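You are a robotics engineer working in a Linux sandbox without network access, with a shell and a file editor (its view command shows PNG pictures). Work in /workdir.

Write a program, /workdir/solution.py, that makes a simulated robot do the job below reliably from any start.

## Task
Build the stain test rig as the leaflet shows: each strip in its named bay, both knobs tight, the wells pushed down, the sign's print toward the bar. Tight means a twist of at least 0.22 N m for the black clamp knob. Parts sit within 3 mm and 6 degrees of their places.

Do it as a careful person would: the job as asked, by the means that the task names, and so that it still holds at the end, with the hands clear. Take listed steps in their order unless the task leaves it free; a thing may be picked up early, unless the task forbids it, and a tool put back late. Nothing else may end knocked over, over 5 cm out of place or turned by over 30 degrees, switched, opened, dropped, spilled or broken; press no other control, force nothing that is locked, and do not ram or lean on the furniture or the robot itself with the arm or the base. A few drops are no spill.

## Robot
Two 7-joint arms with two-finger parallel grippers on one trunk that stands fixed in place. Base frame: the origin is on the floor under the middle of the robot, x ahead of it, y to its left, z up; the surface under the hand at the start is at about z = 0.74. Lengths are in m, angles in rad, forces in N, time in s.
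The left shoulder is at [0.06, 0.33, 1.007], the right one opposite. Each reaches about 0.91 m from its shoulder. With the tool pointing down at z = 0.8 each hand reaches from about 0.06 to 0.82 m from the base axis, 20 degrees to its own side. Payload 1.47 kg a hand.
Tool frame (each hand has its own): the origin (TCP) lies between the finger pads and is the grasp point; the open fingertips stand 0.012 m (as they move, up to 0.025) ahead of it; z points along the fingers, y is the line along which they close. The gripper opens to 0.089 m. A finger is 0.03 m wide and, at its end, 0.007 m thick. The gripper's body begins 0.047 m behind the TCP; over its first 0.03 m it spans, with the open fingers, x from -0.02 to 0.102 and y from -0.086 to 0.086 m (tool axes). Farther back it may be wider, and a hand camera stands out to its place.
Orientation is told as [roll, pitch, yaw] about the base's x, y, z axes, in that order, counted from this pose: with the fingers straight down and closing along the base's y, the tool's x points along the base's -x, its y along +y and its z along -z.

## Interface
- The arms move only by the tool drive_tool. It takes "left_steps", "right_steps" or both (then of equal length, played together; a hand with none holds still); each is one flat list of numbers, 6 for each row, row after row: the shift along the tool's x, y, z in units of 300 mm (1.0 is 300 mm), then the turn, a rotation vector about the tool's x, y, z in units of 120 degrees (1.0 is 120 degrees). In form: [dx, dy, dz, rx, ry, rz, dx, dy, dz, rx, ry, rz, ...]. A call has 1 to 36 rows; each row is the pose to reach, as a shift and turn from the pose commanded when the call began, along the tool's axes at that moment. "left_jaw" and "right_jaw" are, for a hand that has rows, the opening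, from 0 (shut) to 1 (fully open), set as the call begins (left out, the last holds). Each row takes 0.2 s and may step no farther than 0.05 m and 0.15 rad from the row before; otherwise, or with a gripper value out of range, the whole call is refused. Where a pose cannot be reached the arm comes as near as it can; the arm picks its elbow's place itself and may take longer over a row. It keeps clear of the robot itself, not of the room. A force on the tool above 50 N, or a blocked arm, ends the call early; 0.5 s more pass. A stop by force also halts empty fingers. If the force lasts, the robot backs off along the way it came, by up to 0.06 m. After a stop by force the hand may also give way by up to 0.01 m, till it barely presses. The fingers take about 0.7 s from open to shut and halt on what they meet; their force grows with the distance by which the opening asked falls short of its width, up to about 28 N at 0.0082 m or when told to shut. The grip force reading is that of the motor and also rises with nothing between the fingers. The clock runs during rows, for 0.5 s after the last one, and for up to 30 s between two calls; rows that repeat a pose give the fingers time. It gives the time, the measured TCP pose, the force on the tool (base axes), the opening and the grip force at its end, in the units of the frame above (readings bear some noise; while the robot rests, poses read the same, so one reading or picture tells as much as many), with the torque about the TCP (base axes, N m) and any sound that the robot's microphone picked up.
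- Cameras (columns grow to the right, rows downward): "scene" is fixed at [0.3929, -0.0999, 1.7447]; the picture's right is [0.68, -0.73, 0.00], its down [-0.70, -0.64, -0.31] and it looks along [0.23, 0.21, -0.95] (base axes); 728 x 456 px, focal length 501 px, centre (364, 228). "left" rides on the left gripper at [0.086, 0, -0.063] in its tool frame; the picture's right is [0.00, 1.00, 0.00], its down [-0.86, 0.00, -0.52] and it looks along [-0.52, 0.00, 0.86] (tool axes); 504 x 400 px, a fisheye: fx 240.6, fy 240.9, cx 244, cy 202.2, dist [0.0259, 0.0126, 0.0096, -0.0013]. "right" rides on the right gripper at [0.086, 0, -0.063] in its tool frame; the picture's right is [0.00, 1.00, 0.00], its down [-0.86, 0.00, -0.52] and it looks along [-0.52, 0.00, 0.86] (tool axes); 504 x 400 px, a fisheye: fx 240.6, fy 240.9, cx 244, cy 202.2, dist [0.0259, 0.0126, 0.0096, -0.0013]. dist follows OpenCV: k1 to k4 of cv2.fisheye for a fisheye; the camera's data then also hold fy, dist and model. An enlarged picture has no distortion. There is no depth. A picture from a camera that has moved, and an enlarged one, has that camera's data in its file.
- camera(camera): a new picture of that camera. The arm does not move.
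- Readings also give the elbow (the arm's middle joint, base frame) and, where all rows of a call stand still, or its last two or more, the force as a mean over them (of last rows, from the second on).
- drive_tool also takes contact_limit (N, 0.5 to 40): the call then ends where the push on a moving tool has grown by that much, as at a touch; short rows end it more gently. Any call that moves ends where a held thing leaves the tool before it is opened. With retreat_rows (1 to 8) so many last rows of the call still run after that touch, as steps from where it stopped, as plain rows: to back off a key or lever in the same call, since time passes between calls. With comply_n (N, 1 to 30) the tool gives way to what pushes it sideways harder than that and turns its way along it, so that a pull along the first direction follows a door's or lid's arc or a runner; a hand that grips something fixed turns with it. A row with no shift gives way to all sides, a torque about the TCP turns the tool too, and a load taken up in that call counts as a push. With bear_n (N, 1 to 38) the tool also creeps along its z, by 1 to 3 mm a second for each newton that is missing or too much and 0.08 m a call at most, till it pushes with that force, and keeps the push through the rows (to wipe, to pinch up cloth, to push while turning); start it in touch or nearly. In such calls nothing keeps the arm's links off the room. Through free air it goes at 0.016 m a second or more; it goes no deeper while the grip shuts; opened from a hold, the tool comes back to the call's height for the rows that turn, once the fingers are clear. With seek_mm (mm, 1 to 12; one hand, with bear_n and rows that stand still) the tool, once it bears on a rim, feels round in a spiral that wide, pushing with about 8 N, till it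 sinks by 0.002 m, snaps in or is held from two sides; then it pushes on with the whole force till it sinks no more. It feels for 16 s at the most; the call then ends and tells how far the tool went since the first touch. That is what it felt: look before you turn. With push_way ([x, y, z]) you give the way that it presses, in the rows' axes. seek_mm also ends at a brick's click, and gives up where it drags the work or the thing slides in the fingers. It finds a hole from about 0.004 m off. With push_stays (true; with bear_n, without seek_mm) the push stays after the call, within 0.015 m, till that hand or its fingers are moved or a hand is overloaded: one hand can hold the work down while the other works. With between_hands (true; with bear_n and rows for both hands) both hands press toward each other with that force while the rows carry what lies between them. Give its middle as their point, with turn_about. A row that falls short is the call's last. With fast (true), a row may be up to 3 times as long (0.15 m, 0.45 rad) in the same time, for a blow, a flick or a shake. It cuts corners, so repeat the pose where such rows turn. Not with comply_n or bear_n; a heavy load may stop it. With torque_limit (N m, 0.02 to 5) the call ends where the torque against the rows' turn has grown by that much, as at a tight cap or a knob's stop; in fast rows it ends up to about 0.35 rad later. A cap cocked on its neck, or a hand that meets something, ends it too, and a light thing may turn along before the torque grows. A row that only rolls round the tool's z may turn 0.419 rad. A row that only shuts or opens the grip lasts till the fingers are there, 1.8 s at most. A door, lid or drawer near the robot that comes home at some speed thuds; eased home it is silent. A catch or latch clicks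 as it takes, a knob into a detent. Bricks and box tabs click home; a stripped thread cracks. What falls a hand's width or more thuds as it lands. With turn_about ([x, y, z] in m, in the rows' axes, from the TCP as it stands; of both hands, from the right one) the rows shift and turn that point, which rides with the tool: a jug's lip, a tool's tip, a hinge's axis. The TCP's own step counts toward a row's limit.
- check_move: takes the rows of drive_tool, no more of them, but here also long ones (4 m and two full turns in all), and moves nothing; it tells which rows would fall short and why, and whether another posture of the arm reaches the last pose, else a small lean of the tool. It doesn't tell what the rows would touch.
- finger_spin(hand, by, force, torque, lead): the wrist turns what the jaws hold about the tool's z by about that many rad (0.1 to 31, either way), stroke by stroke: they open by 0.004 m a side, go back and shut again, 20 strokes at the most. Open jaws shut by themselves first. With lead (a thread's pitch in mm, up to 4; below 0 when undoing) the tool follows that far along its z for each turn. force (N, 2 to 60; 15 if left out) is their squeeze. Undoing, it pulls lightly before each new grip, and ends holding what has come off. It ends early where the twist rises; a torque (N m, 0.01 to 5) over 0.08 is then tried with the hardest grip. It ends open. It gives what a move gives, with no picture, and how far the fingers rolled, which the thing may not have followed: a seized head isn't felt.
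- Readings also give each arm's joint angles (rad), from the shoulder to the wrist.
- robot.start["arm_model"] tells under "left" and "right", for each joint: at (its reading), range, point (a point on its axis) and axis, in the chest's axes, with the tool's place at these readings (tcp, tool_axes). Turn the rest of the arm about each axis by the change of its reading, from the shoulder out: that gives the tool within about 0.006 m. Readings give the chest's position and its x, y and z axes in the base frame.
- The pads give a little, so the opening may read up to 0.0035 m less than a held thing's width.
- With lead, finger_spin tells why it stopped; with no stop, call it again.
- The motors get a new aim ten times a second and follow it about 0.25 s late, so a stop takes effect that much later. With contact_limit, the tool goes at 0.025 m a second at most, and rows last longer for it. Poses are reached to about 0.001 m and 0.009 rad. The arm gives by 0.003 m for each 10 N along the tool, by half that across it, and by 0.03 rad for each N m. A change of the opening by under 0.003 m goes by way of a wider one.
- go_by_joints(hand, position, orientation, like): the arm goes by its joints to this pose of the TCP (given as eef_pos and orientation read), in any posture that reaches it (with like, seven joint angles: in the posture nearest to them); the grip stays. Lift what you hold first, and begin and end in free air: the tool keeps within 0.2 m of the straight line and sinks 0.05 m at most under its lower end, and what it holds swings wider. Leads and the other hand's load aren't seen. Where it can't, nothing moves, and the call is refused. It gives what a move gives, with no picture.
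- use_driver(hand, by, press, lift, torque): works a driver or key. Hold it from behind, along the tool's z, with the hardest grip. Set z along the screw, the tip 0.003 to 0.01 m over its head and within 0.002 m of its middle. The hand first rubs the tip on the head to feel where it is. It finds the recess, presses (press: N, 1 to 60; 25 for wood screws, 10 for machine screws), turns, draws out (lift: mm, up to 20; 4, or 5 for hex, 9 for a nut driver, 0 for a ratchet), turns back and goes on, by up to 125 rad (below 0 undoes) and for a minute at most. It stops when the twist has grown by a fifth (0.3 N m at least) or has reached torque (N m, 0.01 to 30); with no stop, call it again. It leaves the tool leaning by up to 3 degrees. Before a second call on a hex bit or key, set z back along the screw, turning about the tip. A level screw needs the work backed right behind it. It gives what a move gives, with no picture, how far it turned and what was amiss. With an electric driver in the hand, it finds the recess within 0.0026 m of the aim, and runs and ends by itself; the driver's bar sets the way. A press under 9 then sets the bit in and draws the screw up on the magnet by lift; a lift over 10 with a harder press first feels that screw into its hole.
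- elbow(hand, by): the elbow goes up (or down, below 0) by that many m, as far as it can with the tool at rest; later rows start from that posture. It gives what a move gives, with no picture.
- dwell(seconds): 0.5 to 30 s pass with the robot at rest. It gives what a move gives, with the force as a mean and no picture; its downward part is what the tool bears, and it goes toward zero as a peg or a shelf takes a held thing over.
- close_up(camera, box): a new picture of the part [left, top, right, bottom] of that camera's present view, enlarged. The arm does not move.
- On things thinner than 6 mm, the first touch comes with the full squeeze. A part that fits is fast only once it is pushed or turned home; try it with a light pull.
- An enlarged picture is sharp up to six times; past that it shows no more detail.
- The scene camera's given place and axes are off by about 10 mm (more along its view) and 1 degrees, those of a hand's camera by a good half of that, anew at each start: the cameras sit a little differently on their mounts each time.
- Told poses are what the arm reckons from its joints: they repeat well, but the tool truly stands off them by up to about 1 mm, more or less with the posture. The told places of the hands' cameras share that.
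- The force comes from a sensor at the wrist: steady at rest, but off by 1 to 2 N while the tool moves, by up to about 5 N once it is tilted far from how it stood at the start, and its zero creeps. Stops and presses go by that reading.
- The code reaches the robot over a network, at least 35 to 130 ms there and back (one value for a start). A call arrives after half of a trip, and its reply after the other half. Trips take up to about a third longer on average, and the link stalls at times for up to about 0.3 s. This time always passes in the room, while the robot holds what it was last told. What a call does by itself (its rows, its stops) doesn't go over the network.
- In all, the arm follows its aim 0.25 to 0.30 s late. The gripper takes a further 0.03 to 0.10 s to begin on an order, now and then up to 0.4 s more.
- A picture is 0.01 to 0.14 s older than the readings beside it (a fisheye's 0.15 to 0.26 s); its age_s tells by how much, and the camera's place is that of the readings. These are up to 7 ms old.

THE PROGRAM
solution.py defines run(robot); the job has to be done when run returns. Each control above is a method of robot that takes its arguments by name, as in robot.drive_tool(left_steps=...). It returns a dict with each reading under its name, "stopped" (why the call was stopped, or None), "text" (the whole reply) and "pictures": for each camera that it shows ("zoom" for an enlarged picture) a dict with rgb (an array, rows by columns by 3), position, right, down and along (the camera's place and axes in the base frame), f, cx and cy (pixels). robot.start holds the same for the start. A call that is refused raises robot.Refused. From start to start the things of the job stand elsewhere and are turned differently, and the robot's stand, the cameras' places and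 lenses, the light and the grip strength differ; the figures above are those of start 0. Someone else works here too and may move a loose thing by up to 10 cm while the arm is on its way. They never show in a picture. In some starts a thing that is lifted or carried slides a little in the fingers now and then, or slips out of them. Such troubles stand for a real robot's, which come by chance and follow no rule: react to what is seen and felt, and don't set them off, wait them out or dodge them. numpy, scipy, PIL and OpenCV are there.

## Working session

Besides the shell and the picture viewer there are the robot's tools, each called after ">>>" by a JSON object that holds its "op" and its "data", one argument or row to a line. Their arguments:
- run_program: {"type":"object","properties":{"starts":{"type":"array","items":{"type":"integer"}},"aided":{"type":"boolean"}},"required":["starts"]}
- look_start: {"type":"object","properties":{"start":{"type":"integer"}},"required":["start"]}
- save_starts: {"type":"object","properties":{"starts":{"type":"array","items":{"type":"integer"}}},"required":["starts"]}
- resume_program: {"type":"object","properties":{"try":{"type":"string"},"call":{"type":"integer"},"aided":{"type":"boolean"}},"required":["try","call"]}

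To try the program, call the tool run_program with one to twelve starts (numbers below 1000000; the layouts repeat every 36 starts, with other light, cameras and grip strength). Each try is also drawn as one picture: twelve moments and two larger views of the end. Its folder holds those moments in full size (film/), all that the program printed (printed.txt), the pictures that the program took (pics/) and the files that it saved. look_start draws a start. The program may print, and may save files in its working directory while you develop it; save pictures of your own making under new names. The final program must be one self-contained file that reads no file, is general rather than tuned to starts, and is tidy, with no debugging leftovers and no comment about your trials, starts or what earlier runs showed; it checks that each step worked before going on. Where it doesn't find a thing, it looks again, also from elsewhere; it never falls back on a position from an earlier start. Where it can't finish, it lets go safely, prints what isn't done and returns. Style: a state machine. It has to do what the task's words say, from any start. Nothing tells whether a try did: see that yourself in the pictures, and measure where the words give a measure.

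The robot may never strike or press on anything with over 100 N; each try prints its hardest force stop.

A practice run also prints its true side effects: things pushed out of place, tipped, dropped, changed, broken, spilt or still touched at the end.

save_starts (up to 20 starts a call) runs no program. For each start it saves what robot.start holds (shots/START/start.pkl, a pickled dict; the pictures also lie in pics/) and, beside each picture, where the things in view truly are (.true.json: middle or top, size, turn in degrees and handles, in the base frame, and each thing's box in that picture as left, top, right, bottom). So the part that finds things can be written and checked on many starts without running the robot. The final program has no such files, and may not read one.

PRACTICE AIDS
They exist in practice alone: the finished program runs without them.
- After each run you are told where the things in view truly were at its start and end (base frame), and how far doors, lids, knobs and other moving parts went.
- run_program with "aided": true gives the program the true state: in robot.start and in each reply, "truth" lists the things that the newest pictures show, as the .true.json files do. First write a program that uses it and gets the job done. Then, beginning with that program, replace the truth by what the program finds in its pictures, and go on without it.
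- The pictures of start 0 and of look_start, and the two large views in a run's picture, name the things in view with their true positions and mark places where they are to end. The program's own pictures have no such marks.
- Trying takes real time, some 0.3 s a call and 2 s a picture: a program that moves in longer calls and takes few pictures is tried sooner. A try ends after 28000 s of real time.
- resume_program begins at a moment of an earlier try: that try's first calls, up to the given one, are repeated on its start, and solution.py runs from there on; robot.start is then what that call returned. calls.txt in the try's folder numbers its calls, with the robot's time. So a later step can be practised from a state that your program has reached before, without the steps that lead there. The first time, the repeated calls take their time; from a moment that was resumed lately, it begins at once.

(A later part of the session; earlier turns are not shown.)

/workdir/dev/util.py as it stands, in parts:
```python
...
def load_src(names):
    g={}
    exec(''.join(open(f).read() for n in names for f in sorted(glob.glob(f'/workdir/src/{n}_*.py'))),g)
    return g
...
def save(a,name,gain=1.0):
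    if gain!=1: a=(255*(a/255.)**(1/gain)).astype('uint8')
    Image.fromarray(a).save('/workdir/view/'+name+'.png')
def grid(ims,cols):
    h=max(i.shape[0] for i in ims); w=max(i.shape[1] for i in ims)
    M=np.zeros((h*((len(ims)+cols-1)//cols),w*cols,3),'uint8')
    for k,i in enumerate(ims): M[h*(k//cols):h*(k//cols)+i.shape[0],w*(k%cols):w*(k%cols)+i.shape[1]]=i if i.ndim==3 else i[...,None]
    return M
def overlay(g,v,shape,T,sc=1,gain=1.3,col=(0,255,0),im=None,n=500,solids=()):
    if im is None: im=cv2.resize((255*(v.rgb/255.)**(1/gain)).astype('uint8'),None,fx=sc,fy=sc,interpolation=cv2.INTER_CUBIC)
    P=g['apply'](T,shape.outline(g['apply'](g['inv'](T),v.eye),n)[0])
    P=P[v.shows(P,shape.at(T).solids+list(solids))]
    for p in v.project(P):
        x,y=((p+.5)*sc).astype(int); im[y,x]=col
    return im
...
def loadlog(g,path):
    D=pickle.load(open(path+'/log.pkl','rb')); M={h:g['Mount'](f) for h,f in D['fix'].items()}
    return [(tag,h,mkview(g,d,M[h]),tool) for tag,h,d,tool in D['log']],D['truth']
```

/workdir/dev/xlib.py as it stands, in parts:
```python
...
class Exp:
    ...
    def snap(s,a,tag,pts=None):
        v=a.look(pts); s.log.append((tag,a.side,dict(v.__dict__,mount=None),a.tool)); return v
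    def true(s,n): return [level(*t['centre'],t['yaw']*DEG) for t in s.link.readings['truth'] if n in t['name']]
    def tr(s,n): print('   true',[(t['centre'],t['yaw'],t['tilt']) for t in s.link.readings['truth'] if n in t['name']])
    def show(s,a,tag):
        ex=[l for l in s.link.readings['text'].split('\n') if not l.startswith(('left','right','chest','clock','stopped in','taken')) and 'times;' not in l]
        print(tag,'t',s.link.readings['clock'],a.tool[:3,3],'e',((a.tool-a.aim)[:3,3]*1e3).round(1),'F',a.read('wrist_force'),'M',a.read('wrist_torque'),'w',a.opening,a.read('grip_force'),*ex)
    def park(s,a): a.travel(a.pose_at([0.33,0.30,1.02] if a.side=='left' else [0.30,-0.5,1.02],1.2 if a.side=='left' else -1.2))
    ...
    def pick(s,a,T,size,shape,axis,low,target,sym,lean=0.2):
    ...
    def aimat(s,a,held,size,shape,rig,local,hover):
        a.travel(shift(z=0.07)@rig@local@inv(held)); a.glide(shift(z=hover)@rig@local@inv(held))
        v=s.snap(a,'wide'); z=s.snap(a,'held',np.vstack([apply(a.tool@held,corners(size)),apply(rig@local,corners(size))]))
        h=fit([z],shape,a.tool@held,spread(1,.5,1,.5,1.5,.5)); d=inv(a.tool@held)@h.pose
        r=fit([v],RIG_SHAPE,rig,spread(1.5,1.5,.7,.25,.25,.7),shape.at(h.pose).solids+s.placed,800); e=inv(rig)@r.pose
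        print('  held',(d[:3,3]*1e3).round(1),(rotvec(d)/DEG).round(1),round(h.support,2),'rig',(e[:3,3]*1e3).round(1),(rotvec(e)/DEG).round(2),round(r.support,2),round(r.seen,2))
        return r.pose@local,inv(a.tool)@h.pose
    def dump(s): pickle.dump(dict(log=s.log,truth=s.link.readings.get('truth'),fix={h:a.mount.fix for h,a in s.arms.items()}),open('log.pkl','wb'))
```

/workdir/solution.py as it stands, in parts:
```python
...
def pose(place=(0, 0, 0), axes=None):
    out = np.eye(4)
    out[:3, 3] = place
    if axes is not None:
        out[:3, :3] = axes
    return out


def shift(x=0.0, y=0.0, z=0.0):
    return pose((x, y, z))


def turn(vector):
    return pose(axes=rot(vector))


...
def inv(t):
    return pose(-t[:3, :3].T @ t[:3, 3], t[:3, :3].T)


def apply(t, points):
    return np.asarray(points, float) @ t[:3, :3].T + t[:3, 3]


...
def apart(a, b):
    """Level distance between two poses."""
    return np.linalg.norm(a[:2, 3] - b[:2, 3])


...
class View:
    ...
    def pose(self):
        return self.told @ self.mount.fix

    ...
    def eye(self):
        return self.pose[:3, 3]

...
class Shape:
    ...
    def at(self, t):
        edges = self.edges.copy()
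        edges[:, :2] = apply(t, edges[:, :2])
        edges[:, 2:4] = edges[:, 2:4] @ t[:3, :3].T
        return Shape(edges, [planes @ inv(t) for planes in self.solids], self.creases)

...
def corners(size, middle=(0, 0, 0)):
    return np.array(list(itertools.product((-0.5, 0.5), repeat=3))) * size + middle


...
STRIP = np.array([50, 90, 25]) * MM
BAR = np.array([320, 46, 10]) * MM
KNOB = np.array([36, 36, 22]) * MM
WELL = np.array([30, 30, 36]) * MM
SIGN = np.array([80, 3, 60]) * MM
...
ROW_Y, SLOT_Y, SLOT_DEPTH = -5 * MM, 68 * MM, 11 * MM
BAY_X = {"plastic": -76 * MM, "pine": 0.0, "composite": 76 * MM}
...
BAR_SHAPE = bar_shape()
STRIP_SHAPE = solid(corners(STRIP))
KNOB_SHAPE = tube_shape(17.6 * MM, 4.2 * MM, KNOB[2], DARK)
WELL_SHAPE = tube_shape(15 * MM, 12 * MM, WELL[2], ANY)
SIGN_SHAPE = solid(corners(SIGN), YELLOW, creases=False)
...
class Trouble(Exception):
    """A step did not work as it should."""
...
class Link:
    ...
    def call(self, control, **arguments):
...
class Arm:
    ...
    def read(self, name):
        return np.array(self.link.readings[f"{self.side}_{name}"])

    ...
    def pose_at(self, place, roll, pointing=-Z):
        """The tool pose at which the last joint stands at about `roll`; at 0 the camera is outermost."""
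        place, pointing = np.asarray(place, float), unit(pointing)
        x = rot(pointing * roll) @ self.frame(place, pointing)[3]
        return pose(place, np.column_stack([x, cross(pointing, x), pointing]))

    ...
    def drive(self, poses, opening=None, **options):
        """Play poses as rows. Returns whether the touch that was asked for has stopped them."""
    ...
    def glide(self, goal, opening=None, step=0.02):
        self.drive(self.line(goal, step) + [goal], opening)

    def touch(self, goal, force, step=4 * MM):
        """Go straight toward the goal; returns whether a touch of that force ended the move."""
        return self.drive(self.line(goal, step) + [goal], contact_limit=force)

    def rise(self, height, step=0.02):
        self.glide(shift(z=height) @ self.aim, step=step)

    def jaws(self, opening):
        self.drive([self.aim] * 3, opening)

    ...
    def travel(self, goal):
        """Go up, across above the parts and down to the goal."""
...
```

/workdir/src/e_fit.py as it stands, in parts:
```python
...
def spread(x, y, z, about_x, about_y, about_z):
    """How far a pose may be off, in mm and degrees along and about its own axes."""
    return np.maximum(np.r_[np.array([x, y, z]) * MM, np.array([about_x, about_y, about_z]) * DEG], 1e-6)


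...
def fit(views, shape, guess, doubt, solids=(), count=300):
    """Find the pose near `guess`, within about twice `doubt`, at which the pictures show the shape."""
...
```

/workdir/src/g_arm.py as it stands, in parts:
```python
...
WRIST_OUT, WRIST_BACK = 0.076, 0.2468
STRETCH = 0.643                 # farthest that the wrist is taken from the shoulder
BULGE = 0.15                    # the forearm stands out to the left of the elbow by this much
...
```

View /workdir/runs/008_start2/film.png

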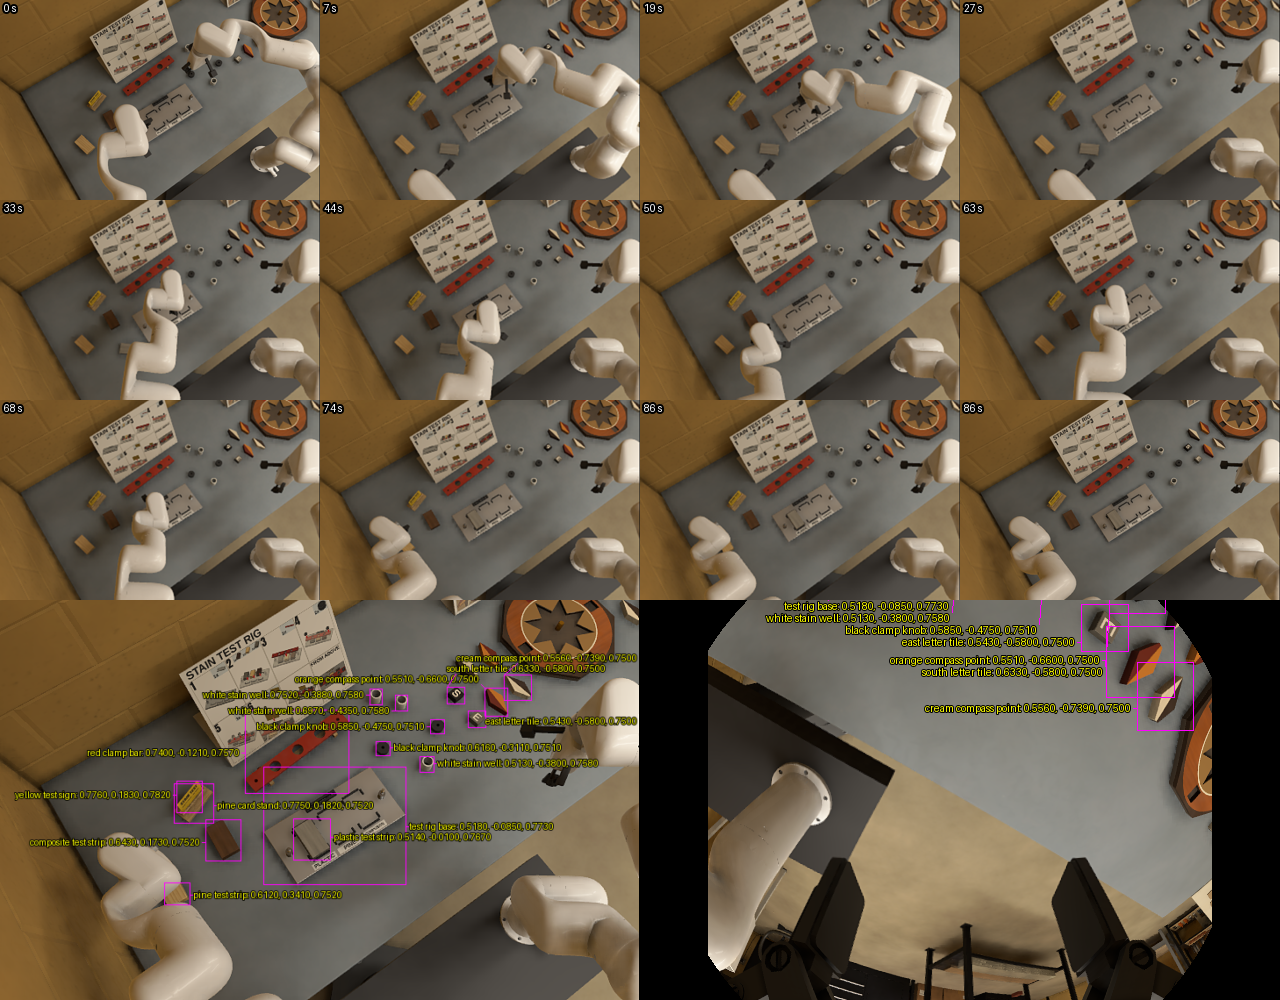

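```bash
cd /workdir && tail -n 8 runs/008_start2/calls.txt; ls runs/008_start2; python -c "
import pickle
D=pickle.load(open('runs/008_start2/log.pkl','rb')); print(D['truth'][:3]); print(D['fix'])"
```

```text
49 73.9 s go_by_joints
50 75.7 s drive_tool
51 77.7 s drive_tool
52 77.8 s close_up
53 79.0 s drive_tool
54 82.2 s drive_tool
55 83.7 s drive_tool
56 85.9 s drive_tool
calls.txt
film
film.png
log.pkl
pics
printed.txt
solution.py
state.pkl
[{'name': 'test rig base', 'centre': [0.518, -0.085, 0.773], 'size': [0.33, 0.16, 0.066], 'yaw': -92.0, 'tilt': 0, 'foot_top_z': [0.74, 0.806]}, {'name': 'plastic test strip', 'centre': [0.514, -0.01, 0.767], 'size': [0.05, 0.09, 0.025], 'yaw': -92.0, 'tilt': 0, 'foot_top_z': [0.755, 0.78]}, {'name': 'pine test strip', 'centre': [0.612, 0.341, 0.752], 'size': [0.05, 0.09, 0.025], 'yaw': -94.0, 'tilt': 0, 'foot_top_z': [0.74, 0.765]}]
{'left': array([[ 0.99997849, -0.00564258, -0.00334425,  0.0055616 ],
       [ 0.00562659,  0.99997279, -0.00477148, -0.00322466],
       [ 0.00337108,  0.00475256,  0.99998302,  0.01174205],
       [ 0.        ,  0.        ,  0.        ,  1.        ]]), 'right': array([[ 0.99996653,  0.00790907, -0.00209544, -0.00295558],
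       [-0.00790045,  0.99996042,  0.00409172, -0.00101375],
       [ 0.00212772, -0.00407503,  0.99998943,  0.01233537],
       [ 0.        ,  0.        ,  0.        ,  1.        ]])}
```

```bash
cd /workdir && cp runs/008_start2/state.pkl dev/state2.pkl && cat > dev/x6.py <<'E'
def run(robot):
  e=Exp(robot,2); e.placed=[]; D=pickle.load(open('/workdir/dev/state2.pkl','rb'))
  L,R=e.arms['left'],e.arms['right']; T0=D['T0']; rig=D['rigL']; rigR=D['rigR']; two=[np.eye(4),turn(Z*np.pi)]
  for h,a in e.arms.items(): a.mount.fix=D['fix'][h]
  def fetch(a,n,T,size,shape,axis,low,rig,loc,sym,hover):
    for i in range(3):
      try:
        held,S=e.pick(a,T,size,shape,axis,low,rig@loc,sym(T)); tgt,h=e.aimat(a,held,size,shape,rig,loc@S,hover); return held,tgt,h
      except Trouble as t:
        e.show(a,'RETRY %s'%t); a.jaws(.089); e.link.call('camera',camera='scene'); T=min(e.true(n),key=lambda U:apart(U,T)); e.tr(n)
  try:
    e.placed+=STRIP_SHAPE.at(rig@shift(BAY_X['plastic'],ROW_Y,.0125)).solids
    for n,k in (('pine test','pine'),('composite','composite')):
        T=T0[n][0]; T[2,3]=.7525; loc=shift(BAY_X[k],ROW_Y,.0125)
        held,tgt,h=fetch(L,n,T,STRIP,STRIP_SHAPE,X,.008,rig,loc,lambda T:two,.03); G=tgt@inv(held)
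        L.glide(shift(z=.012)@G); t=L.touch(shift(z=-.004)@G,4); e.show(L,'in %s %.1f'%(t,(L.tool-G)[2,3]*1e3))
        L.jaws(.058); L.rise(.06); e.tr(n); e.placed+=STRIP_SHAPE.at(rig@loc).solids
    e.park(L); rig=rigR
    loc=shift(0,ROW_Y,.030)
    held,tgt,h=fetch(R,'clamp bar',T0['clamp bar'][0],BAR,BAR_SHAPE,Y,.0015,rig,loc,lambda T:two,.04); G=tgt@inv(h)
    R.glide(shift(z=.031)@G); e.show(R,'pre'); t=R.touch(shift(z=-.003)@G,4); e.show(R,'in %s %.1f'%(t,(R.tool-G)[2,3]*1e3))
    if (R.tool-G)[2,3]>.003: raise Trouble('bar')
    R.jaws(.056); R.rise(.06); e.tr('clamp bar'); e.placed+=BAR_SHAPE.at(rig@loc).solids
    for x in (.14,-.14):
        R.travel(R.pose_at(apply(rig,(x*.8,0,.12)),1.1)); e.snap(R,'barwide'); e.snap(R,'bar',apply(rig,corners((.1,.05,.02),(x*.8,ROW_Y,.035))))
    loc=shift(.14,ROW_Y,.035+.011); T=T0['knob'][1]
    held,tgt,h=fetch(R,'knob',T,KNOB,KNOB_SHAPE,X,.005,rig,loc,lambda T:[pose(axes=rig[:3,:3].T@T[:3,:3])],.035); G=tgt@inv(held)
    R.glide(shift(z=.021)@G); e.show(R,'pre'); t=R.touch(G,4); e.show(R,'in %s %.1f'%(t,(R.tool-G)[2,3]*1e3))
    for i in range(4):
        e.link.call('finger_spin',hand='right',by=6.3 if i==0 else 31,lead=1.25,torque=0.4); e.show(R,'spin'); e.tr('knob')
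        e.snap(R,'spun',apply(tgt,corners((.05,.05,.06))))
  except Trouble as t: print('TROUBLE',t)
  e.dump()
E
cat src/[a-g]_*.py dev/xlib.py dev/x6.py | sed 's/^STRETCH = 0.643/STRETCH = 0.6485/' > solution.py; sed -n 44,50p runs/008_start2/calls.txt
```

```text
44 66.1 s drive_tool
45 67.9 s drive_tool
46 69.3 s drive_tool
47 70.7 s drive_tool
48 71.7 s drive_tool
49 73.9 s go_by_joints
50 75.7 s drive_tool
```

>>> {"op": "resume_program", "data": {
  "try": "008_start2",
  "call": 48,
  "aided": true
}}

```text
start 2: the program ran to its end; ended at 376 s after 108 calls; force stops 0; side effects: none; picture: runs/009_start2/film.png
truly, at the start (base frame, m): test rig base middle [0.518, -0.085, 0.773], turned -92.0 degrees; plastic test strip middle [0.467, 0.178, 0.752], turned 139.0 degrees; pine test strip middle [0.609, 0.345, 0.752], turned -76.0 degrees; composite test strip middle [0.643, 0.173, 0.752], turned -94.0 degrees; red clamp bar middle [0.74, -0.121, 0.757], turned -85.0 degrees; white stain well middle [0.752, -0.388, 0.758], turned -113.0 degrees; white stain well middle [0.697, -0.435, 0.758], turned 95.0 degrees; white stain well middle [0.513, -0.38, 0.758], turned -48.0 degrees; yellow test sign middle [0.776, 0.183, 0.782], turned -69.0 degrees; black clamp knob middle [0.585, -0.475, 0.751], turned -138.0 degrees; black clamp knob middle [0.616, -0.311, 0.751], turned 32.0 degrees; pine bar rest middle [0.74, -0.121, 0.746], turned -85.0 degrees; leaflet middle [0.909, -0.158, 0.873], turned -87.0 degrees; east letter tile middle [0.543, -0.58, 0.75], turned -170.0 degrees; south letter tile middle [0.633, -0.58, 0.75], turned 5.0 degrees
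truly, at the end (base frame, m): test rig base middle [0.518, -0.086, 0.773], turned -92.0 degrees; plastic test strip middle [0.514, -0.01, 0.767], turned -92.0 degrees; pine test strip middle [0.512, -0.085, 0.767], turned -92.0 degrees; composite test strip middle [0.51, -0.162, 0.767], turned -92.0 degrees; red clamp bar middle [0.514, -0.085, 0.785], turned -92.0 degrees; white stain well middle [0.752, -0.388, 0.758], turned -113.0 degrees; white stain well middle [0.697, -0.435, 0.758], turned 95.0 degrees; white stain well middle [0.513, -0.38, 0.758], turned -48.0 degrees; yellow test sign middle [0.776, 0.183, 0.782], turned -69.0 degrees; black clamp knob middle [0.585, -0.475, 0.751], turned -138.0 degrees; black clamp knob middle [0.509, -0.225, 0.801], turned -2.0 degrees; pine bar rest middle [0.74, -0.121, 0.746], turned -85.0 degrees; east letter tile middle [0.543, -0.58, 0.75], turned -170.0 degrees; south letter tile middle [0.633, -0.58, 0.75], turned 5.0 degrees; leaflet middle [0.909, -0.158, 0.873], turned -87.0 degrees; orange compass point middle [0.551, -0.66, 0.75], turned 86.0 degrees
0.785 ] e [ 0.  -0.3  0. ] F [0.4 0.1 0.4] M [ 0.   -0.01  0.01] w 0.05 27.8
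   true [([0.511, -0.162, 0.767], -92.0, 0)]
down t 165.3 [ 0.7408 -0.1195  0.7779] e [0.1 0.  0. ] F [-0.1 -0.2  0.2] M [ 0.03 -0.03 -0.01] w 0.058 0.0
shut t 167.1 [ 0.7408 -0.1195  0.7778] e [ 0.1  0.  -0.1] F [ 0.2 -0.3  0. ] M [0.06 0.04 0.  ] w 0.0461 27.6
up t 168.9 [ 0.7405 -0.1195  0.868 ] e [-0.2  0.   0.1] F [ 0.3  0.  -3.4] M [-0.01  0.03 -0.01] w 0.0461 28.3
  held [ 1.4 -0.  -0.5] [-0.   0.1 -0. ] 0.83 rig [ 0.5  0.3 -0.6] [-0.09  0.03  0.05] 0.97 0.14
pre t 174.7 [ 0.5134 -0.0835  0.8353] e [-0.6  0.1 -0.4] F [-0.1  0.  -3.4] M [ 0.   -0.02  0.01] w 0.0461 27.6
in True 0.8 t 177.3 [ 0.5145 -0.0838  0.8055] e [ 0.5 -0.2  0. ] F [-0.3 -0.1 -2.9] M [-0.04 -0.01 -0.04] w 0.0461 28.4
   true [([0.514, -0.085, 0.785], -92.0, 0)]
down t 200.2 [ 0.6171 -0.3112  0.7696] e [-0.1 -0.5 -0.4] F [ 0.1  0.1 -0.2] M [-0.01  0.02  0.  ] w 0.0489 0.0
shut t 201.8 [ 0.617  -0.311   0.7697] e [-0.2 -0.3 -0.3] F [-0.4  0.   0. ] M [ 0.01 -0.06 -0.01] w 0.036 28.0
up t 203.6 [ 0.6172 -0.3108  0.8599] e [ 0.  -0.1 -0.1] F [-0.3 -0.2 -0.3] M [ 0.02 -0.04  0.  ] w 0.036 27.7
  held [0.5 0.  0. ] [-0.2 -0.5  0. ] 0.62 rig [ 0.1 -0.1 -0.3] [0.04 0.1  0.05] 0.86 0.22
pre t 209.8 [ 0.5098 -0.2249  0.8398] e [-0.3 -0.1  0.3] F [-0.3 -0.1 -0.5] M [ 0.01 -0.05 -0.01] w 0.036 28.0
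in True 8.4 t 211.4 [ 0.5095 -0.2248  0.8269] e [-0.6 -0.   0. ] F [ 1.  -0.1  0. ] M [0.   0.09 0.  ] w 0.036 27.5
spin t 231.2 [ 0.5096 -0.2248  0.8254] e [-0.5 -0.  -1.5] F [-0.1 -0.4 -0.7] M [ 0.07 -0.03  0.  ] w 0.0536 0.1 fingers rolled: 6.301 strokes: 3
   true [([0.585, -0.475, 0.751], -138.0, 0), ([0.509, -0.225, 0.807], 31.0, 0)]
spin t 294.9 [ 0.51   -0.2249  0.8219] e [-0.1 -0.1 -5. ] F [ 0.  -0.2 -0.2] M [ 0.04  0.01 -0.01] w 0.0536 0.0 fingers rolled: 17.279 strokes: 7
   true [([0.585, -0.475, 0.751], -138.0, 0), ([0.509, -0.225, 0.804], 121.0, 0)]
spin t 364.3 [ 0.5099 -0.2253  0.82  ] e [-0.2 -0.5 -6.9] F [ 0.5 -0.1 -0.4] M [0.02 0.07 0.  ] w 0.0528 0.0 fingers rolled: 14.347 strokes: 7 stopped: the twist at the wrist rose to the torque asked for
   true [([0.585, -0.475, 0.751], -138.0, 0), ([0.509, -0.225, 0.801], 1.0, 0)]
spin t 376.4 [ 0.5098 -0.2253  0.8201] e [-0.3 -0.5 -6.8] F [ 0.2 -0.2 -0.4] M [ 0.03  0.03 -0.01] w 0.0517 0.0 fingers rolled: 0.0 strokes: 2 stopped: the twist at the wrist rose to the torque asked for
   true [([0.585, -0.475, 0.751], -138.0, 0), ([0.509, -0.225, 0.801], -2.0, 0)]
```

```bash
cd /workdir && tail -n 12 runs/009_start2/calls.txt | paste - - -; cat > dev/m5.py <<'E'
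from util import *
g=load_src('abcde'); globals().update({k:v for k,v in g.items() if not k.startswith('__')})
log,truth=loadlog(g,'runs/009_start2')
print([(i,t,h,v.rgb.shape[:2]) for i,(t,h,v,_) in enumerate(log)])
D=pickle.load(open('dev/state2.pkl','rb')); rig=D['rigR']
ims=[]
for t,h,v,tool in log[6:]:
    if t=='bar':
        f=fit([v],BAR_SHAPE,rig@shift(0,ROW_Y,.03),spread(1,1,.5,.2,.2,.5)); im=overlay(g,v,BAR_SHAPE,f.pose,n=1500)
    else: im=(255*(v.rgb/255.)**(1/1.3)).astype('uint8')
    s=500/max(im.shape[:2]); ims.append(cv2.resize(im,None,fx=s,fy=s,interpolation=cv2.INTER_AREA))
save(grid(ims[:12],4),'c1')
E
python dev/m5.py
```

```text
145 208.6 s camera	146 208.7 s close_up	147 209.8 s drive_tool
148 211.4 s drive_tool	149 231.2 s finger_spin	150 231.2 s close_up
151 294.9 s finger_spin	152 294.9 s close_up	153 364.3 s finger_spin
154 364.4 s close_up	155 376.4 s finger_spin	156 376.5 s close_up
[(0, 'pre', 'left', (504, 504)), (1, 'pre', 'left', (504, 504)), (2, 'pre', 'left', (504, 504)), (3, 'wide', 'left', (400, 504)), (4, 'held', 'left', (504, 504)), (5, 'pre', 'left', (504, 504)), (6, 'wide', 'left', (400, 504)), (7, 'held', 'left', (504, 504)), (8, 'pre', 'right', (504, 504)), (9, 'wide', 'right', (400, 504)), (10, 'held', 'right', (504, 504)), (11, 'barwide', 'right', (400, 504)), (12, 'bar', 'right', (504, 504)), (13, 'barwide', 'right', (400, 504)), (14, 'bar', 'right', (504, 504)), (15, 'pre', 'right', (504, 504)), (16, 'wide', 'right', (400, 504)), (17, 'held', 'right', (504, 504)), (18, 'spun', 'right', (504, 504)), (19, 'spun', 'right', (504, 504)), (20, 'spun', 'right', (504, 504)), (21, 'spun', 'right', (504, 504))]
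```

View /workdir/view/c1.png

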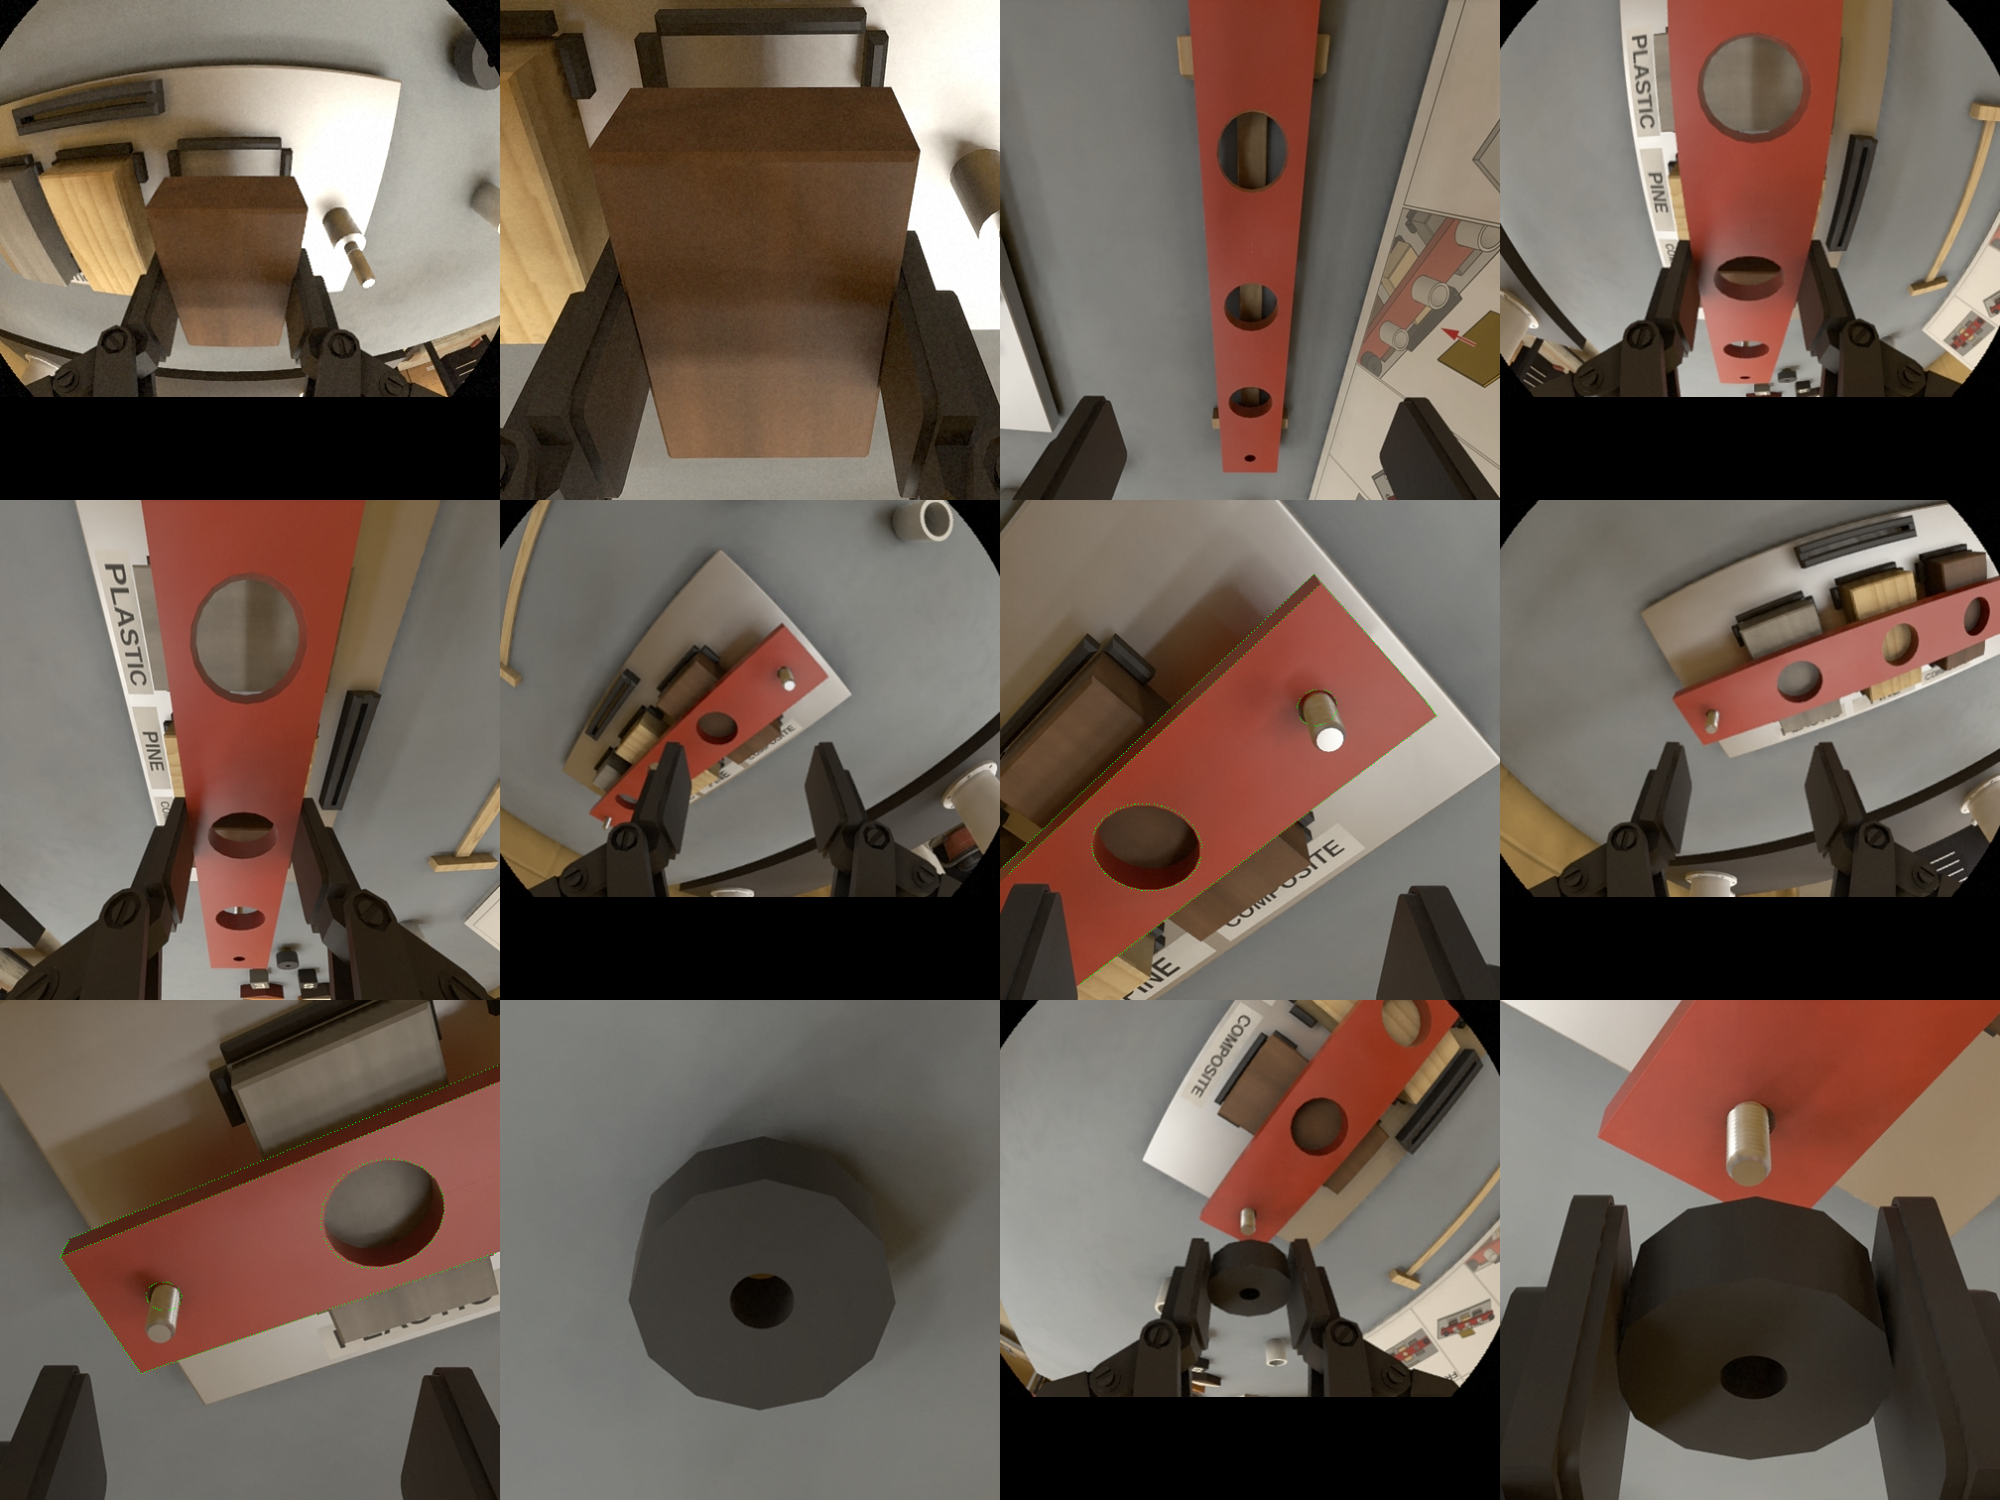

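```bash
cd /workdir && head -n 14 runs/009_start2/printed.txt | cut -c1-330; cat > dev/x7.py <<'E'
def run(robot):
  e=Exp(robot,2); e.placed=[]; D=pickle.load(open('/workdir/dev/state2.pkl','rb'))
  L,R=e.arms['left'],e.arms['right']; T0=D['T0']; rigL=D['rigL']; rig=D['rigR']; two=[np.eye(4),turn(Z*np.pi)]
  for h,a in e.arms.items(): a.mount.fix=D['fix'][h]
  def fetch(a,n,T,size,shape,axis,low,rig,loc,sym,hover,lean=.2):
    for i in range(3):
      try:
        held,S=e.pick(a,T,size,shape,axis,low,rig@loc,sym(T),lean); tgt,h=e.aimat(a,held,size,shape,rig,loc@S,hover); return held,tgt,h
      except Trouble as t:
        e.show(a,'RETRY %s'%t); a.jaws(.089); e.link.call('camera',camera='scene'); T=min(e.true(n),key=lambda U:apart(U,T)); e.tr(n)
  try:
    for k in BAY_X: e.placed+=STRIP_SHAPE.at(rig@shift(BAY_X[k],ROW_Y,.0125)).solids
    e.placed+=BAR_SHAPE.at(rig@shift(0,ROW_Y,.030)).solids
    e.snap(R,'spun',apply(rig,corners((.05,.05,.04),(.14,ROW_Y,.045))))
    R.jaws(0); e.show(R,'grip')
    for i in range(4):
        R.drive([R.aim@turn(Z*0.004)]*3); e.show(R,'tighten')
    for i in range(9):
        R.drive([R.aim@turn(-Z*0.006)]*3); print(R.read('wrist_torque')[2],end=' ')
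    for i in range(5):
        R.drive([R.aim@turn(-Z*0.05)]*3); print(R.read('wrist_torque')[2],end=' ')
    e.tr('knob')
    for i in range(22):
        R.drive([R.aim@turn(Z*0.02)]*3); print(R.read('wrist_torque')[2],e.link.readings.get('heard'),end=' ')
    e.tr('knob'); R.jaws(.055); R.rise(.06)
    for T,k in ((T0['well'][2],'composite'),(T0['well'][1],'pine')):
        loc=shift(BAY_X[k],ROW_Y,.025+.018)
        held,tgt,h=fetch(R,'well',T,WELL,WELL_SHAPE,X,.014,rig,loc,lambda T:[turn(Z*np.pi/2),turn(-Z*np.pi/2)],.03); G=tgt@inv(held)
        R.glide(shift(z=.015)@G); e.show(R,'pre'); t=R.touch(shift(z=-.003)@G,4); e.show(R,'in %s %.1f'%(t,(R.tool-G)[2,3]*1e3)); e.tr('well')
        for n in (8,14,20):
            R.drive([R.aim]*6,bear_n=n); R.aim=R.tool; e.show(R,'bear %d %.1f'%(n,(R.tool-G)[2,3]*1e3)); e.tr('well')
        R.jaws(.05); R.rise(.06); e.tr('well')
    e.park(R); rig=rigL
    loc=shift(0,SLOT_Y,.030); T=T0['sign'][0]
    held,tgt,h=fetch(L,'test sign',T,SIGN,SIGN_SHAPE,Y,.038,rig,loc,lambda T:[np.eye(4)],.03,2); G=tgt@inv(h)
    L.glide(shift(z=.016)@G); e.show(L,'pre'); t=L.touch(shift(z=-.003)@G,4); e.show(L,'in %s %.1f'%(t,(L.tool-G)[2,3]*1e3)); e.tr('test sign')
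    L.jaws(.03); L.rise(.06); e.tr('test sign')
    for r in (-1.57,0,1.57,2.7):
        L.travel(L.pose_at(apply(rig,(0,SLOT_Y,.14)),r)); e.snap(L,'endwide'); e.snap(L,'end',apply(tgt,corners(SIGN+.02)))
  except Trouble as t: print('TROUBLE',t)
  e.dump()
E
cat src/[a-g]_*.py dev/xlib.py dev/x7.py | sed 's/^STRETCH = 0.643/STRETCH = 0.6485/' > solution.py
```

```text
down t 83.3 [0.6094 0.3445 0.7699] e [ 0.2  0.1 -0.2] F [ 0.  -0.1  0.1] M [ 0.01 -0.01 -0.01] w 0.062 0.0
shut t 84.7 [0.6095 0.3444 0.7702] e [0.3 0.  0.1] F [ 0.1 -0.2  0.4] M [ 0.04  0.01 -0.01] w 0.05 27.3
RETRY stopped in row 6 (left hand): the held thing left the tool; the commanded pose is now the measured one t 87.0 [0.6094 0.3443 0.8606] e [0. 0. 0.] F [-0.1 -0.1  0.2] M [ 0.02 -0.01 -0.01] w 0.0 22.7
   true [([0.604, 0.339, 0.752], -76.0, 0)]
down t 96.8 [0.6047 0.3379 0.7704] e [ 0.3 -0.   0.4] F [ 0.  -0.2  0.2] M [ 0.02 -0.01  0.  ] w 0.0616 0.2
shut t 98.2 [0.6047 0.3379 0.7705] e [ 0.3 -0.   0.5] F [0.  0.  0.2] M [ 0.01  0.01 -0.01] w 0.05 28.0
RETRY stopped in row 6 (left hand): the held thing left the tool; the commanded pose is now the measured one t 100.8 [0.6041 0.3381 0.8602] e [0. 0. 0.] F [ 0.  -0.1  0.1] M [0.02 0.   0.  ] w 0.0 17.3
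   true [([0.611, 0.318, 0.752], -44.0, 0)]
down t 111.0 [0.6107 0.3172 0.7699] e [-0.5 -0.2 -0.1] F [ 0.1 -0.1  0.3] M [0.03 0.01 0.  ] w 0.062 0.0
shut t 112.4 [0.6108 0.3172 0.7701] e [-0.4 -0.2  0.1] F [ 0.2 -0.1  0.3] M [ 0.02  0.02 -0.01] w 0.05 27.3
up t 114.2 [0.6114 0.317  0.8598] e [ 0.2 -0.4 -0.2] F [ 0.1 -0.1 -0.5] M [0.02 0.01 0.  ] w 0.05 28.2
  held [ 0.5 -0.1  0.1] [-0.3 -0.  -0.3] 0.82 rig [-0.3 -0.6  0.1] [-0.04 -0.06  0.09] 0.74 0.68
in True -0.4 t 122.6 [ 0.512  -0.0853  0.7857] e [0.1 0.5 0. ] F [ 0.3 -0.1  0.6] M [ 0.   -0.03 -0.01] w 0.05 28.3
   true [([0.513, -0.085, 0.767], -92.0, 0)]
```

>>> {"op": "resume_program", "data": {
  "try": "009_start2",
  "call": 153,
  "aided": true
}}

```text
start 2: the program crashed; ended at 481 s after 93 calls; force stops 0; side effects: none; picture: runs/010_start2/film.png
truly, at the start (base frame, m): test rig base middle [0.518, -0.085, 0.773], turned -92.0 degrees; plastic test strip middle [0.467, 0.178, 0.752], turned 139.0 degrees; pine test strip middle [0.609, 0.345, 0.752], turned -76.0 degrees; composite test strip middle [0.643, 0.173, 0.752], turned -94.0 degrees; red clamp bar middle [0.74, -0.121, 0.757], turned -85.0 degrees; white stain well middle [0.752, -0.388, 0.758], turned -113.0 degrees; white stain well middle [0.697, -0.435, 0.758], turned 95.0 degrees; white stain well middle [0.513, -0.38, 0.758], turned -48.0 degrees; yellow test sign middle [0.776, 0.183, 0.782], turned -69.0 degrees; black clamp knob middle [0.585, -0.475, 0.751], turned -138.0 degrees; black clamp knob middle [0.616, -0.311, 0.751], turned 32.0 degrees; pine bar rest middle [0.74, -0.121, 0.746], turned -85.0 degrees; leaflet middle [0.909, -0.158, 0.873], turned -87.0 degrees; east letter tile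 middle [0.543, -0.58, 0.75], turned -170.0 degrees; south letter tile middle [0.633, -0.58, 0.75], turned 5.0 degrees
truly, at the end (base frame, m): test rig base middle [0.518, -0.086, 0.773], turned -92.0 degrees; plastic test strip middle [0.514, -0.01, 0.767], turned -92.0 degrees; pine test strip middle [0.622, 0.329, 0.752], turned -73.0 degrees; composite test strip middle [0.51, -0.162, 0.767], turned -92.0 degrees; red clamp bar middle [0.513, -0.085, 0.785], turned -92.0 degrees; white stain well middle [0.752, -0.388, 0.758], turned -113.0 degrees; white stain well middle [0.513, -0.085, 0.773], turned 8.0 degrees; white stain well middle [0.511, -0.161, 0.798], turned 0.0 degrees; yellow test sign middle [0.776, 0.183, 0.782], turned -69.0 degrees; black clamp knob middle [0.585, -0.475, 0.751], turned -138.0 degrees; black clamp knob middle [0.508, -0.226, 0.801], turned -3.0 degrees; east letter tile middle [0.543, -0.58, 0.75], turned -170.0 degrees; orange compass point middle [0.551, -0.66, 0.75], turned 86.0 degrees; south letter tile middle [0.633, -0.58, 0.75], turned 5.0 degrees; cream compass point middle [0.556, -0.739, 0.75], turned -82.0 degrees
49.7 [ 0.6982 -0.4349  0.7788] e [ 0.1  0.  -0.5] F [ 0.1 -0.9 -0.1] M [0.14 0.01 0.  ] w 0.0416 0.2
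shut t 451.1 [ 0.6982 -0.4348  0.7788] e [ 0.1  0.1 -0.5] F [-0.1 -0.5  0. ] M [ 0.08 -0.02 -0.01] w 0.03 28.5
up t 452.9 [ 0.6983 -0.4347  0.8696] e [0.2 0.2 0.3] F [ 0.1 -0.2 -0.2] M [ 0.04  0.01 -0.01] w 0.03 27.8
  held [-0.6  0.1  0. ] [-0.2 -0.1  0. ] 0.87 rig [ 0.2 -0.6 -0.5] [-0.06 -0.07 -0.21] 0.89 0.27
pre t 459.7 [ 0.5128 -0.0848  0.8328] e [-0.4 -0.1 -0. ] F [ 0.2  0.1 -0.3] M [0.   0.02 0.  ] w 0.0295 27.9
in True -1.0 t 461.8 [ 0.5135 -0.0844  0.8168] e [0.3 0.3 0. ] F [ 0.1 -0.4  0.4] M [ 0.02  0.01 -0.01] w 0.0295 27.6
   true [([0.752, -0.388, 0.758], -113.0, 0), ([0.513, -0.085, 0.796], 6.0, 0), ([0.511, -0.161, 0.798], 0.0, 0)]
bear 8 -1.2 t 463.6 [ 0.5137 -0.0842  0.8166] e [0. 0. 0.] F [-3.5 -2.   7.8] M [-0.1  -0.01 -0.06] w 0.0295 27.3
   true [([0.752, -0.388, 0.758], -113.0, 0), ([0.513, -0.085, 0.796], 6.0, 0), ([0.511, -0.161, 0.798], 0.0, 0)]
bear 14 -1.3 t 465.4 [ 0.5137 -0.0841  0.8165] e [0. 0. 0.] F [-6.7 -3.9 13.5] M [-0.12 -0.05 -0.07] w 0.0295 27.6
   true [([0.752, -0.388, 0.758], -113.0, 0), ([0.513, -0.085, 0.796], 6.0, 0), ([0.511, -0.161, 0.798], 0.0, 0)]
bear 20 -1.3 t 467.2 [ 0.5137 -0.0841  0.8165] e [0. 0. 0.] F [-9.3 -5.7 19.3] M [-0.12  0.06 -0.08] w 0.0295 28.0
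   true [([0.752, -0.388, 0.758], -113.0, 0), ([0.513, -0.085, 0.796], 6.0, 0), ([0.511, -0.161, 0.798], 0.0, 0)]
   true [([0.752, -0.388, 0.758], -113.0, 0), ([0.513, -0.085, 0.773], 8.0, 0), ([0.511, -0.161, 0.798], 0.0, 0)]
RETRY no grasp t 476.5 [0.3298 0.3001 1.02  ] e [0.  0.1 0. ] F [ 0.3 -0.2  0.3] M [0.01 0.04 0.  ] w 0.0584 0.1
   true [([0.776, 0.183, 0.782], -69.0, 2)]
RETRY no grasp t 478.1 [0.3298 0.3001 1.02  ] e [0.  0.1 0. ] F [ 0.2 -0.1  0.3] M [-0.01  0.04  0.  ] w 0.0888 0.1
   true [([0.776, 0.183, 0.782], -69.0, 2)]
RETRY no grasp t 479.4 [0.3298 0.3001 1.02  ] e [0.  0.1 0. ] F [ 0.2 -0.1  0.2] M [0.01 0.04 0.  ] w 0.0888 0.1
   true [([0.776, 0.183, 0.782], -69.0, 2)]
Traceback (most recent call last):
  File "solution.py", line 827, in run
    held,tgt,h=fetch(L,'test sign',T,SIGN,SIGN_SHAPE,Y,.038,rig,loc,lambda T:[np.eye(4)],.03,2); G=tgt@inv(h)
    ^^^^^^^^^^
TypeError: cannot unpack non-iterable NoneType object
```

```bash
cd /workdir && head -n 24 runs/010_start2/printed.txt | cut -c1-420
```

```text
grip t 360.6 [ 0.5092 -0.2252  0.8207] e [-0.2 -0.1  0.1] F [-0.4 -0.9  0.4] M [-0.09  0.16 -0.17] w 0.0349 27.9
tighten t 361.8 [ 0.5092 -0.2252  0.8207] e [-0.2 -0.1  0.1] F [-0.7  0.5  1.5] M [-0.46  0.31 -0.02] w 0.0349 27.5
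tighten t 363.0 [ 0.5092 -0.2252  0.8207] e [-0.2 -0.1  0.1] F [ 0.3  0.5 -0.2] M [-0.22  0.04  0.26] w 0.0349 27.6
tighten t 364.2 [ 0.5092 -0.2252  0.8207] e [-0.2 -0.1  0.1] F [-0.7 -0.2  0.5] M [0.12 0.02 0.37] w 0.0349 27.8
tighten t 365.4 [ 0.5092 -0.2252  0.8206] e [-0.2 -0.1  0. ] F [ 0.4 -0.9 -0.3] M [0.13 0.08 0.15] w 0.0349 27.9
0.13 -0.04 0.05 -0.14 -0.07 -0.16 -0.35 -0.23 -0.31 -0.34 -0.26 -0.08 -0.08 -0.07    true [([0.585, -0.475, 0.751], -138.0, 0), ([0.509, -0.226, 0.801], 17.0, 0)]
0.15 None 0.08 None 0.21 None 0.26 None 0.17 None 0.08 None 0.15 None 0.1 None 0.35 None 0.17 None 0.21 None 0.35 None 0.41 None 0.24 None 0.28 None 0.22 None 0.31 None 0.43 None 0.34 None 0.46 None 0.54 None 0.39 None    true [([0.585, -0.475, 0.751], -138.0, 0), ([0.508, -0.226, 0.801], -3.0, 0)]
down t 422.2 [ 0.5137 -0.3786  0.779 ] e [-0.1  0.7  0. ] F [0.1 0.1 0.1] M [0.   0.02 0.  ] w 0.042 0.0
shut t 423.6 [ 0.5137 -0.3787  0.7791] e [-0.1  0.6  0.1] F [0.4 0.1 0. ] M [-0.01  0.05  0.  ] w 0.03 27.5
up t 425.4 [ 0.5133 -0.3797  0.8687] e [-0.5 -0.4 -0.3] F [ 0.2 -0.1 -0.6] M [ 0.02  0.02 -0.01] w 0.03 27.7
  held [-0.2 -0.   0.1] [-0.1 -0.3  0. ] 0.85 rig [ 0.6 -0.5 -0.3] [-0.04  0.   -0.23] 0.81 0.29
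pre t 430.1 [ 0.511  -0.1606  0.8336] e [0. 0. 0.] F [ 0.1  0.3 -0.4] M [-0.04  0.02  0.  ] w 0.03 27.7
in True 0.7 t 431.9 [ 0.511  -0.1606  0.8193] e [0. 0. 0.] F [ 0.4 -0.1  0.7] M [0.01 0.06 0.01] w 0.03 28.2
   true [([0.752, -0.388, 0.758], -113.0, 0), ([0.697, -0.435, 0.758], 95.0, 0), ([0.51, -0.161, 0.798], 0.0, 0)]
bear 8 0.5 t 433.7 [ 0.512  -0.16    0.8191] e [0. 0. 0.] F [-0.4 -1.2  6.8] M [0.03 0.15 0.01] w 0.03 28.1
   true [([0.752, -0.388, 0.758], -113.0, 0), ([0.697, -0.435, 0.758], 95.0, 0), ([0.511, -0.161, 0.798], 0.0, 0)]
bear 14 0.4 t 435.5 [ 0.5122 -0.1599  0.819 ] e [0. 0. 0.] F [-4.4 -2.5 15. ] M [-0.03  0.2   0.  ] w 0.03 27.9
   true [([0.752, -0.388, 0.758], -113.0, 0), ([0.697, -0.435, 0.758], 95.0, 0), ([0.511, -0.161, 0.798], 0.0, 0)]
bear 20 0.2 t 437.3 [ 0.5122 -0.1599  0.8188] e [0. 0. 0.] F [-7.3 -3.7 20.3] M [-0.04  0.25 -0.01] w 0.03 28.0
   true [([0.752, -0.388, 0.758], -113.0, 0), ([0.697, -0.435, 0.758], 95.0, 0), ([0.511, -0.161, 0.798], 0.0, 0)]
   true [([0.752, -0.388, 0.758], -113.0, 0), ([0.697, -0.435, 0.758], 95.0, 0), ([0.511, -0.161, 0.798], 0.0, 0)]
down t 449.7 [ 0.6982 -0.4349  0.7788] e [ 0.1  0.  -0.5] F [ 0.1 -0.9 -0.1] M [0.14 0.01 0.  ] w 0.0416 0.2
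shut t 451.1 [ 0.6982 -0.4348  0.7788] e [ 0.1  0.1 -0.5] F [-0.1 -0.5  0. ] M [ 0.08 -0.02 -0.01] w 0.03 28.5
up t 452.9 [ 0.6983 -0.4347  0.8696] e [0.2 0.2 0.3] F [ 0.1 -0.2 -0.2] M [ 0.04  0.01 -0.01] w 0.03 27.8
```

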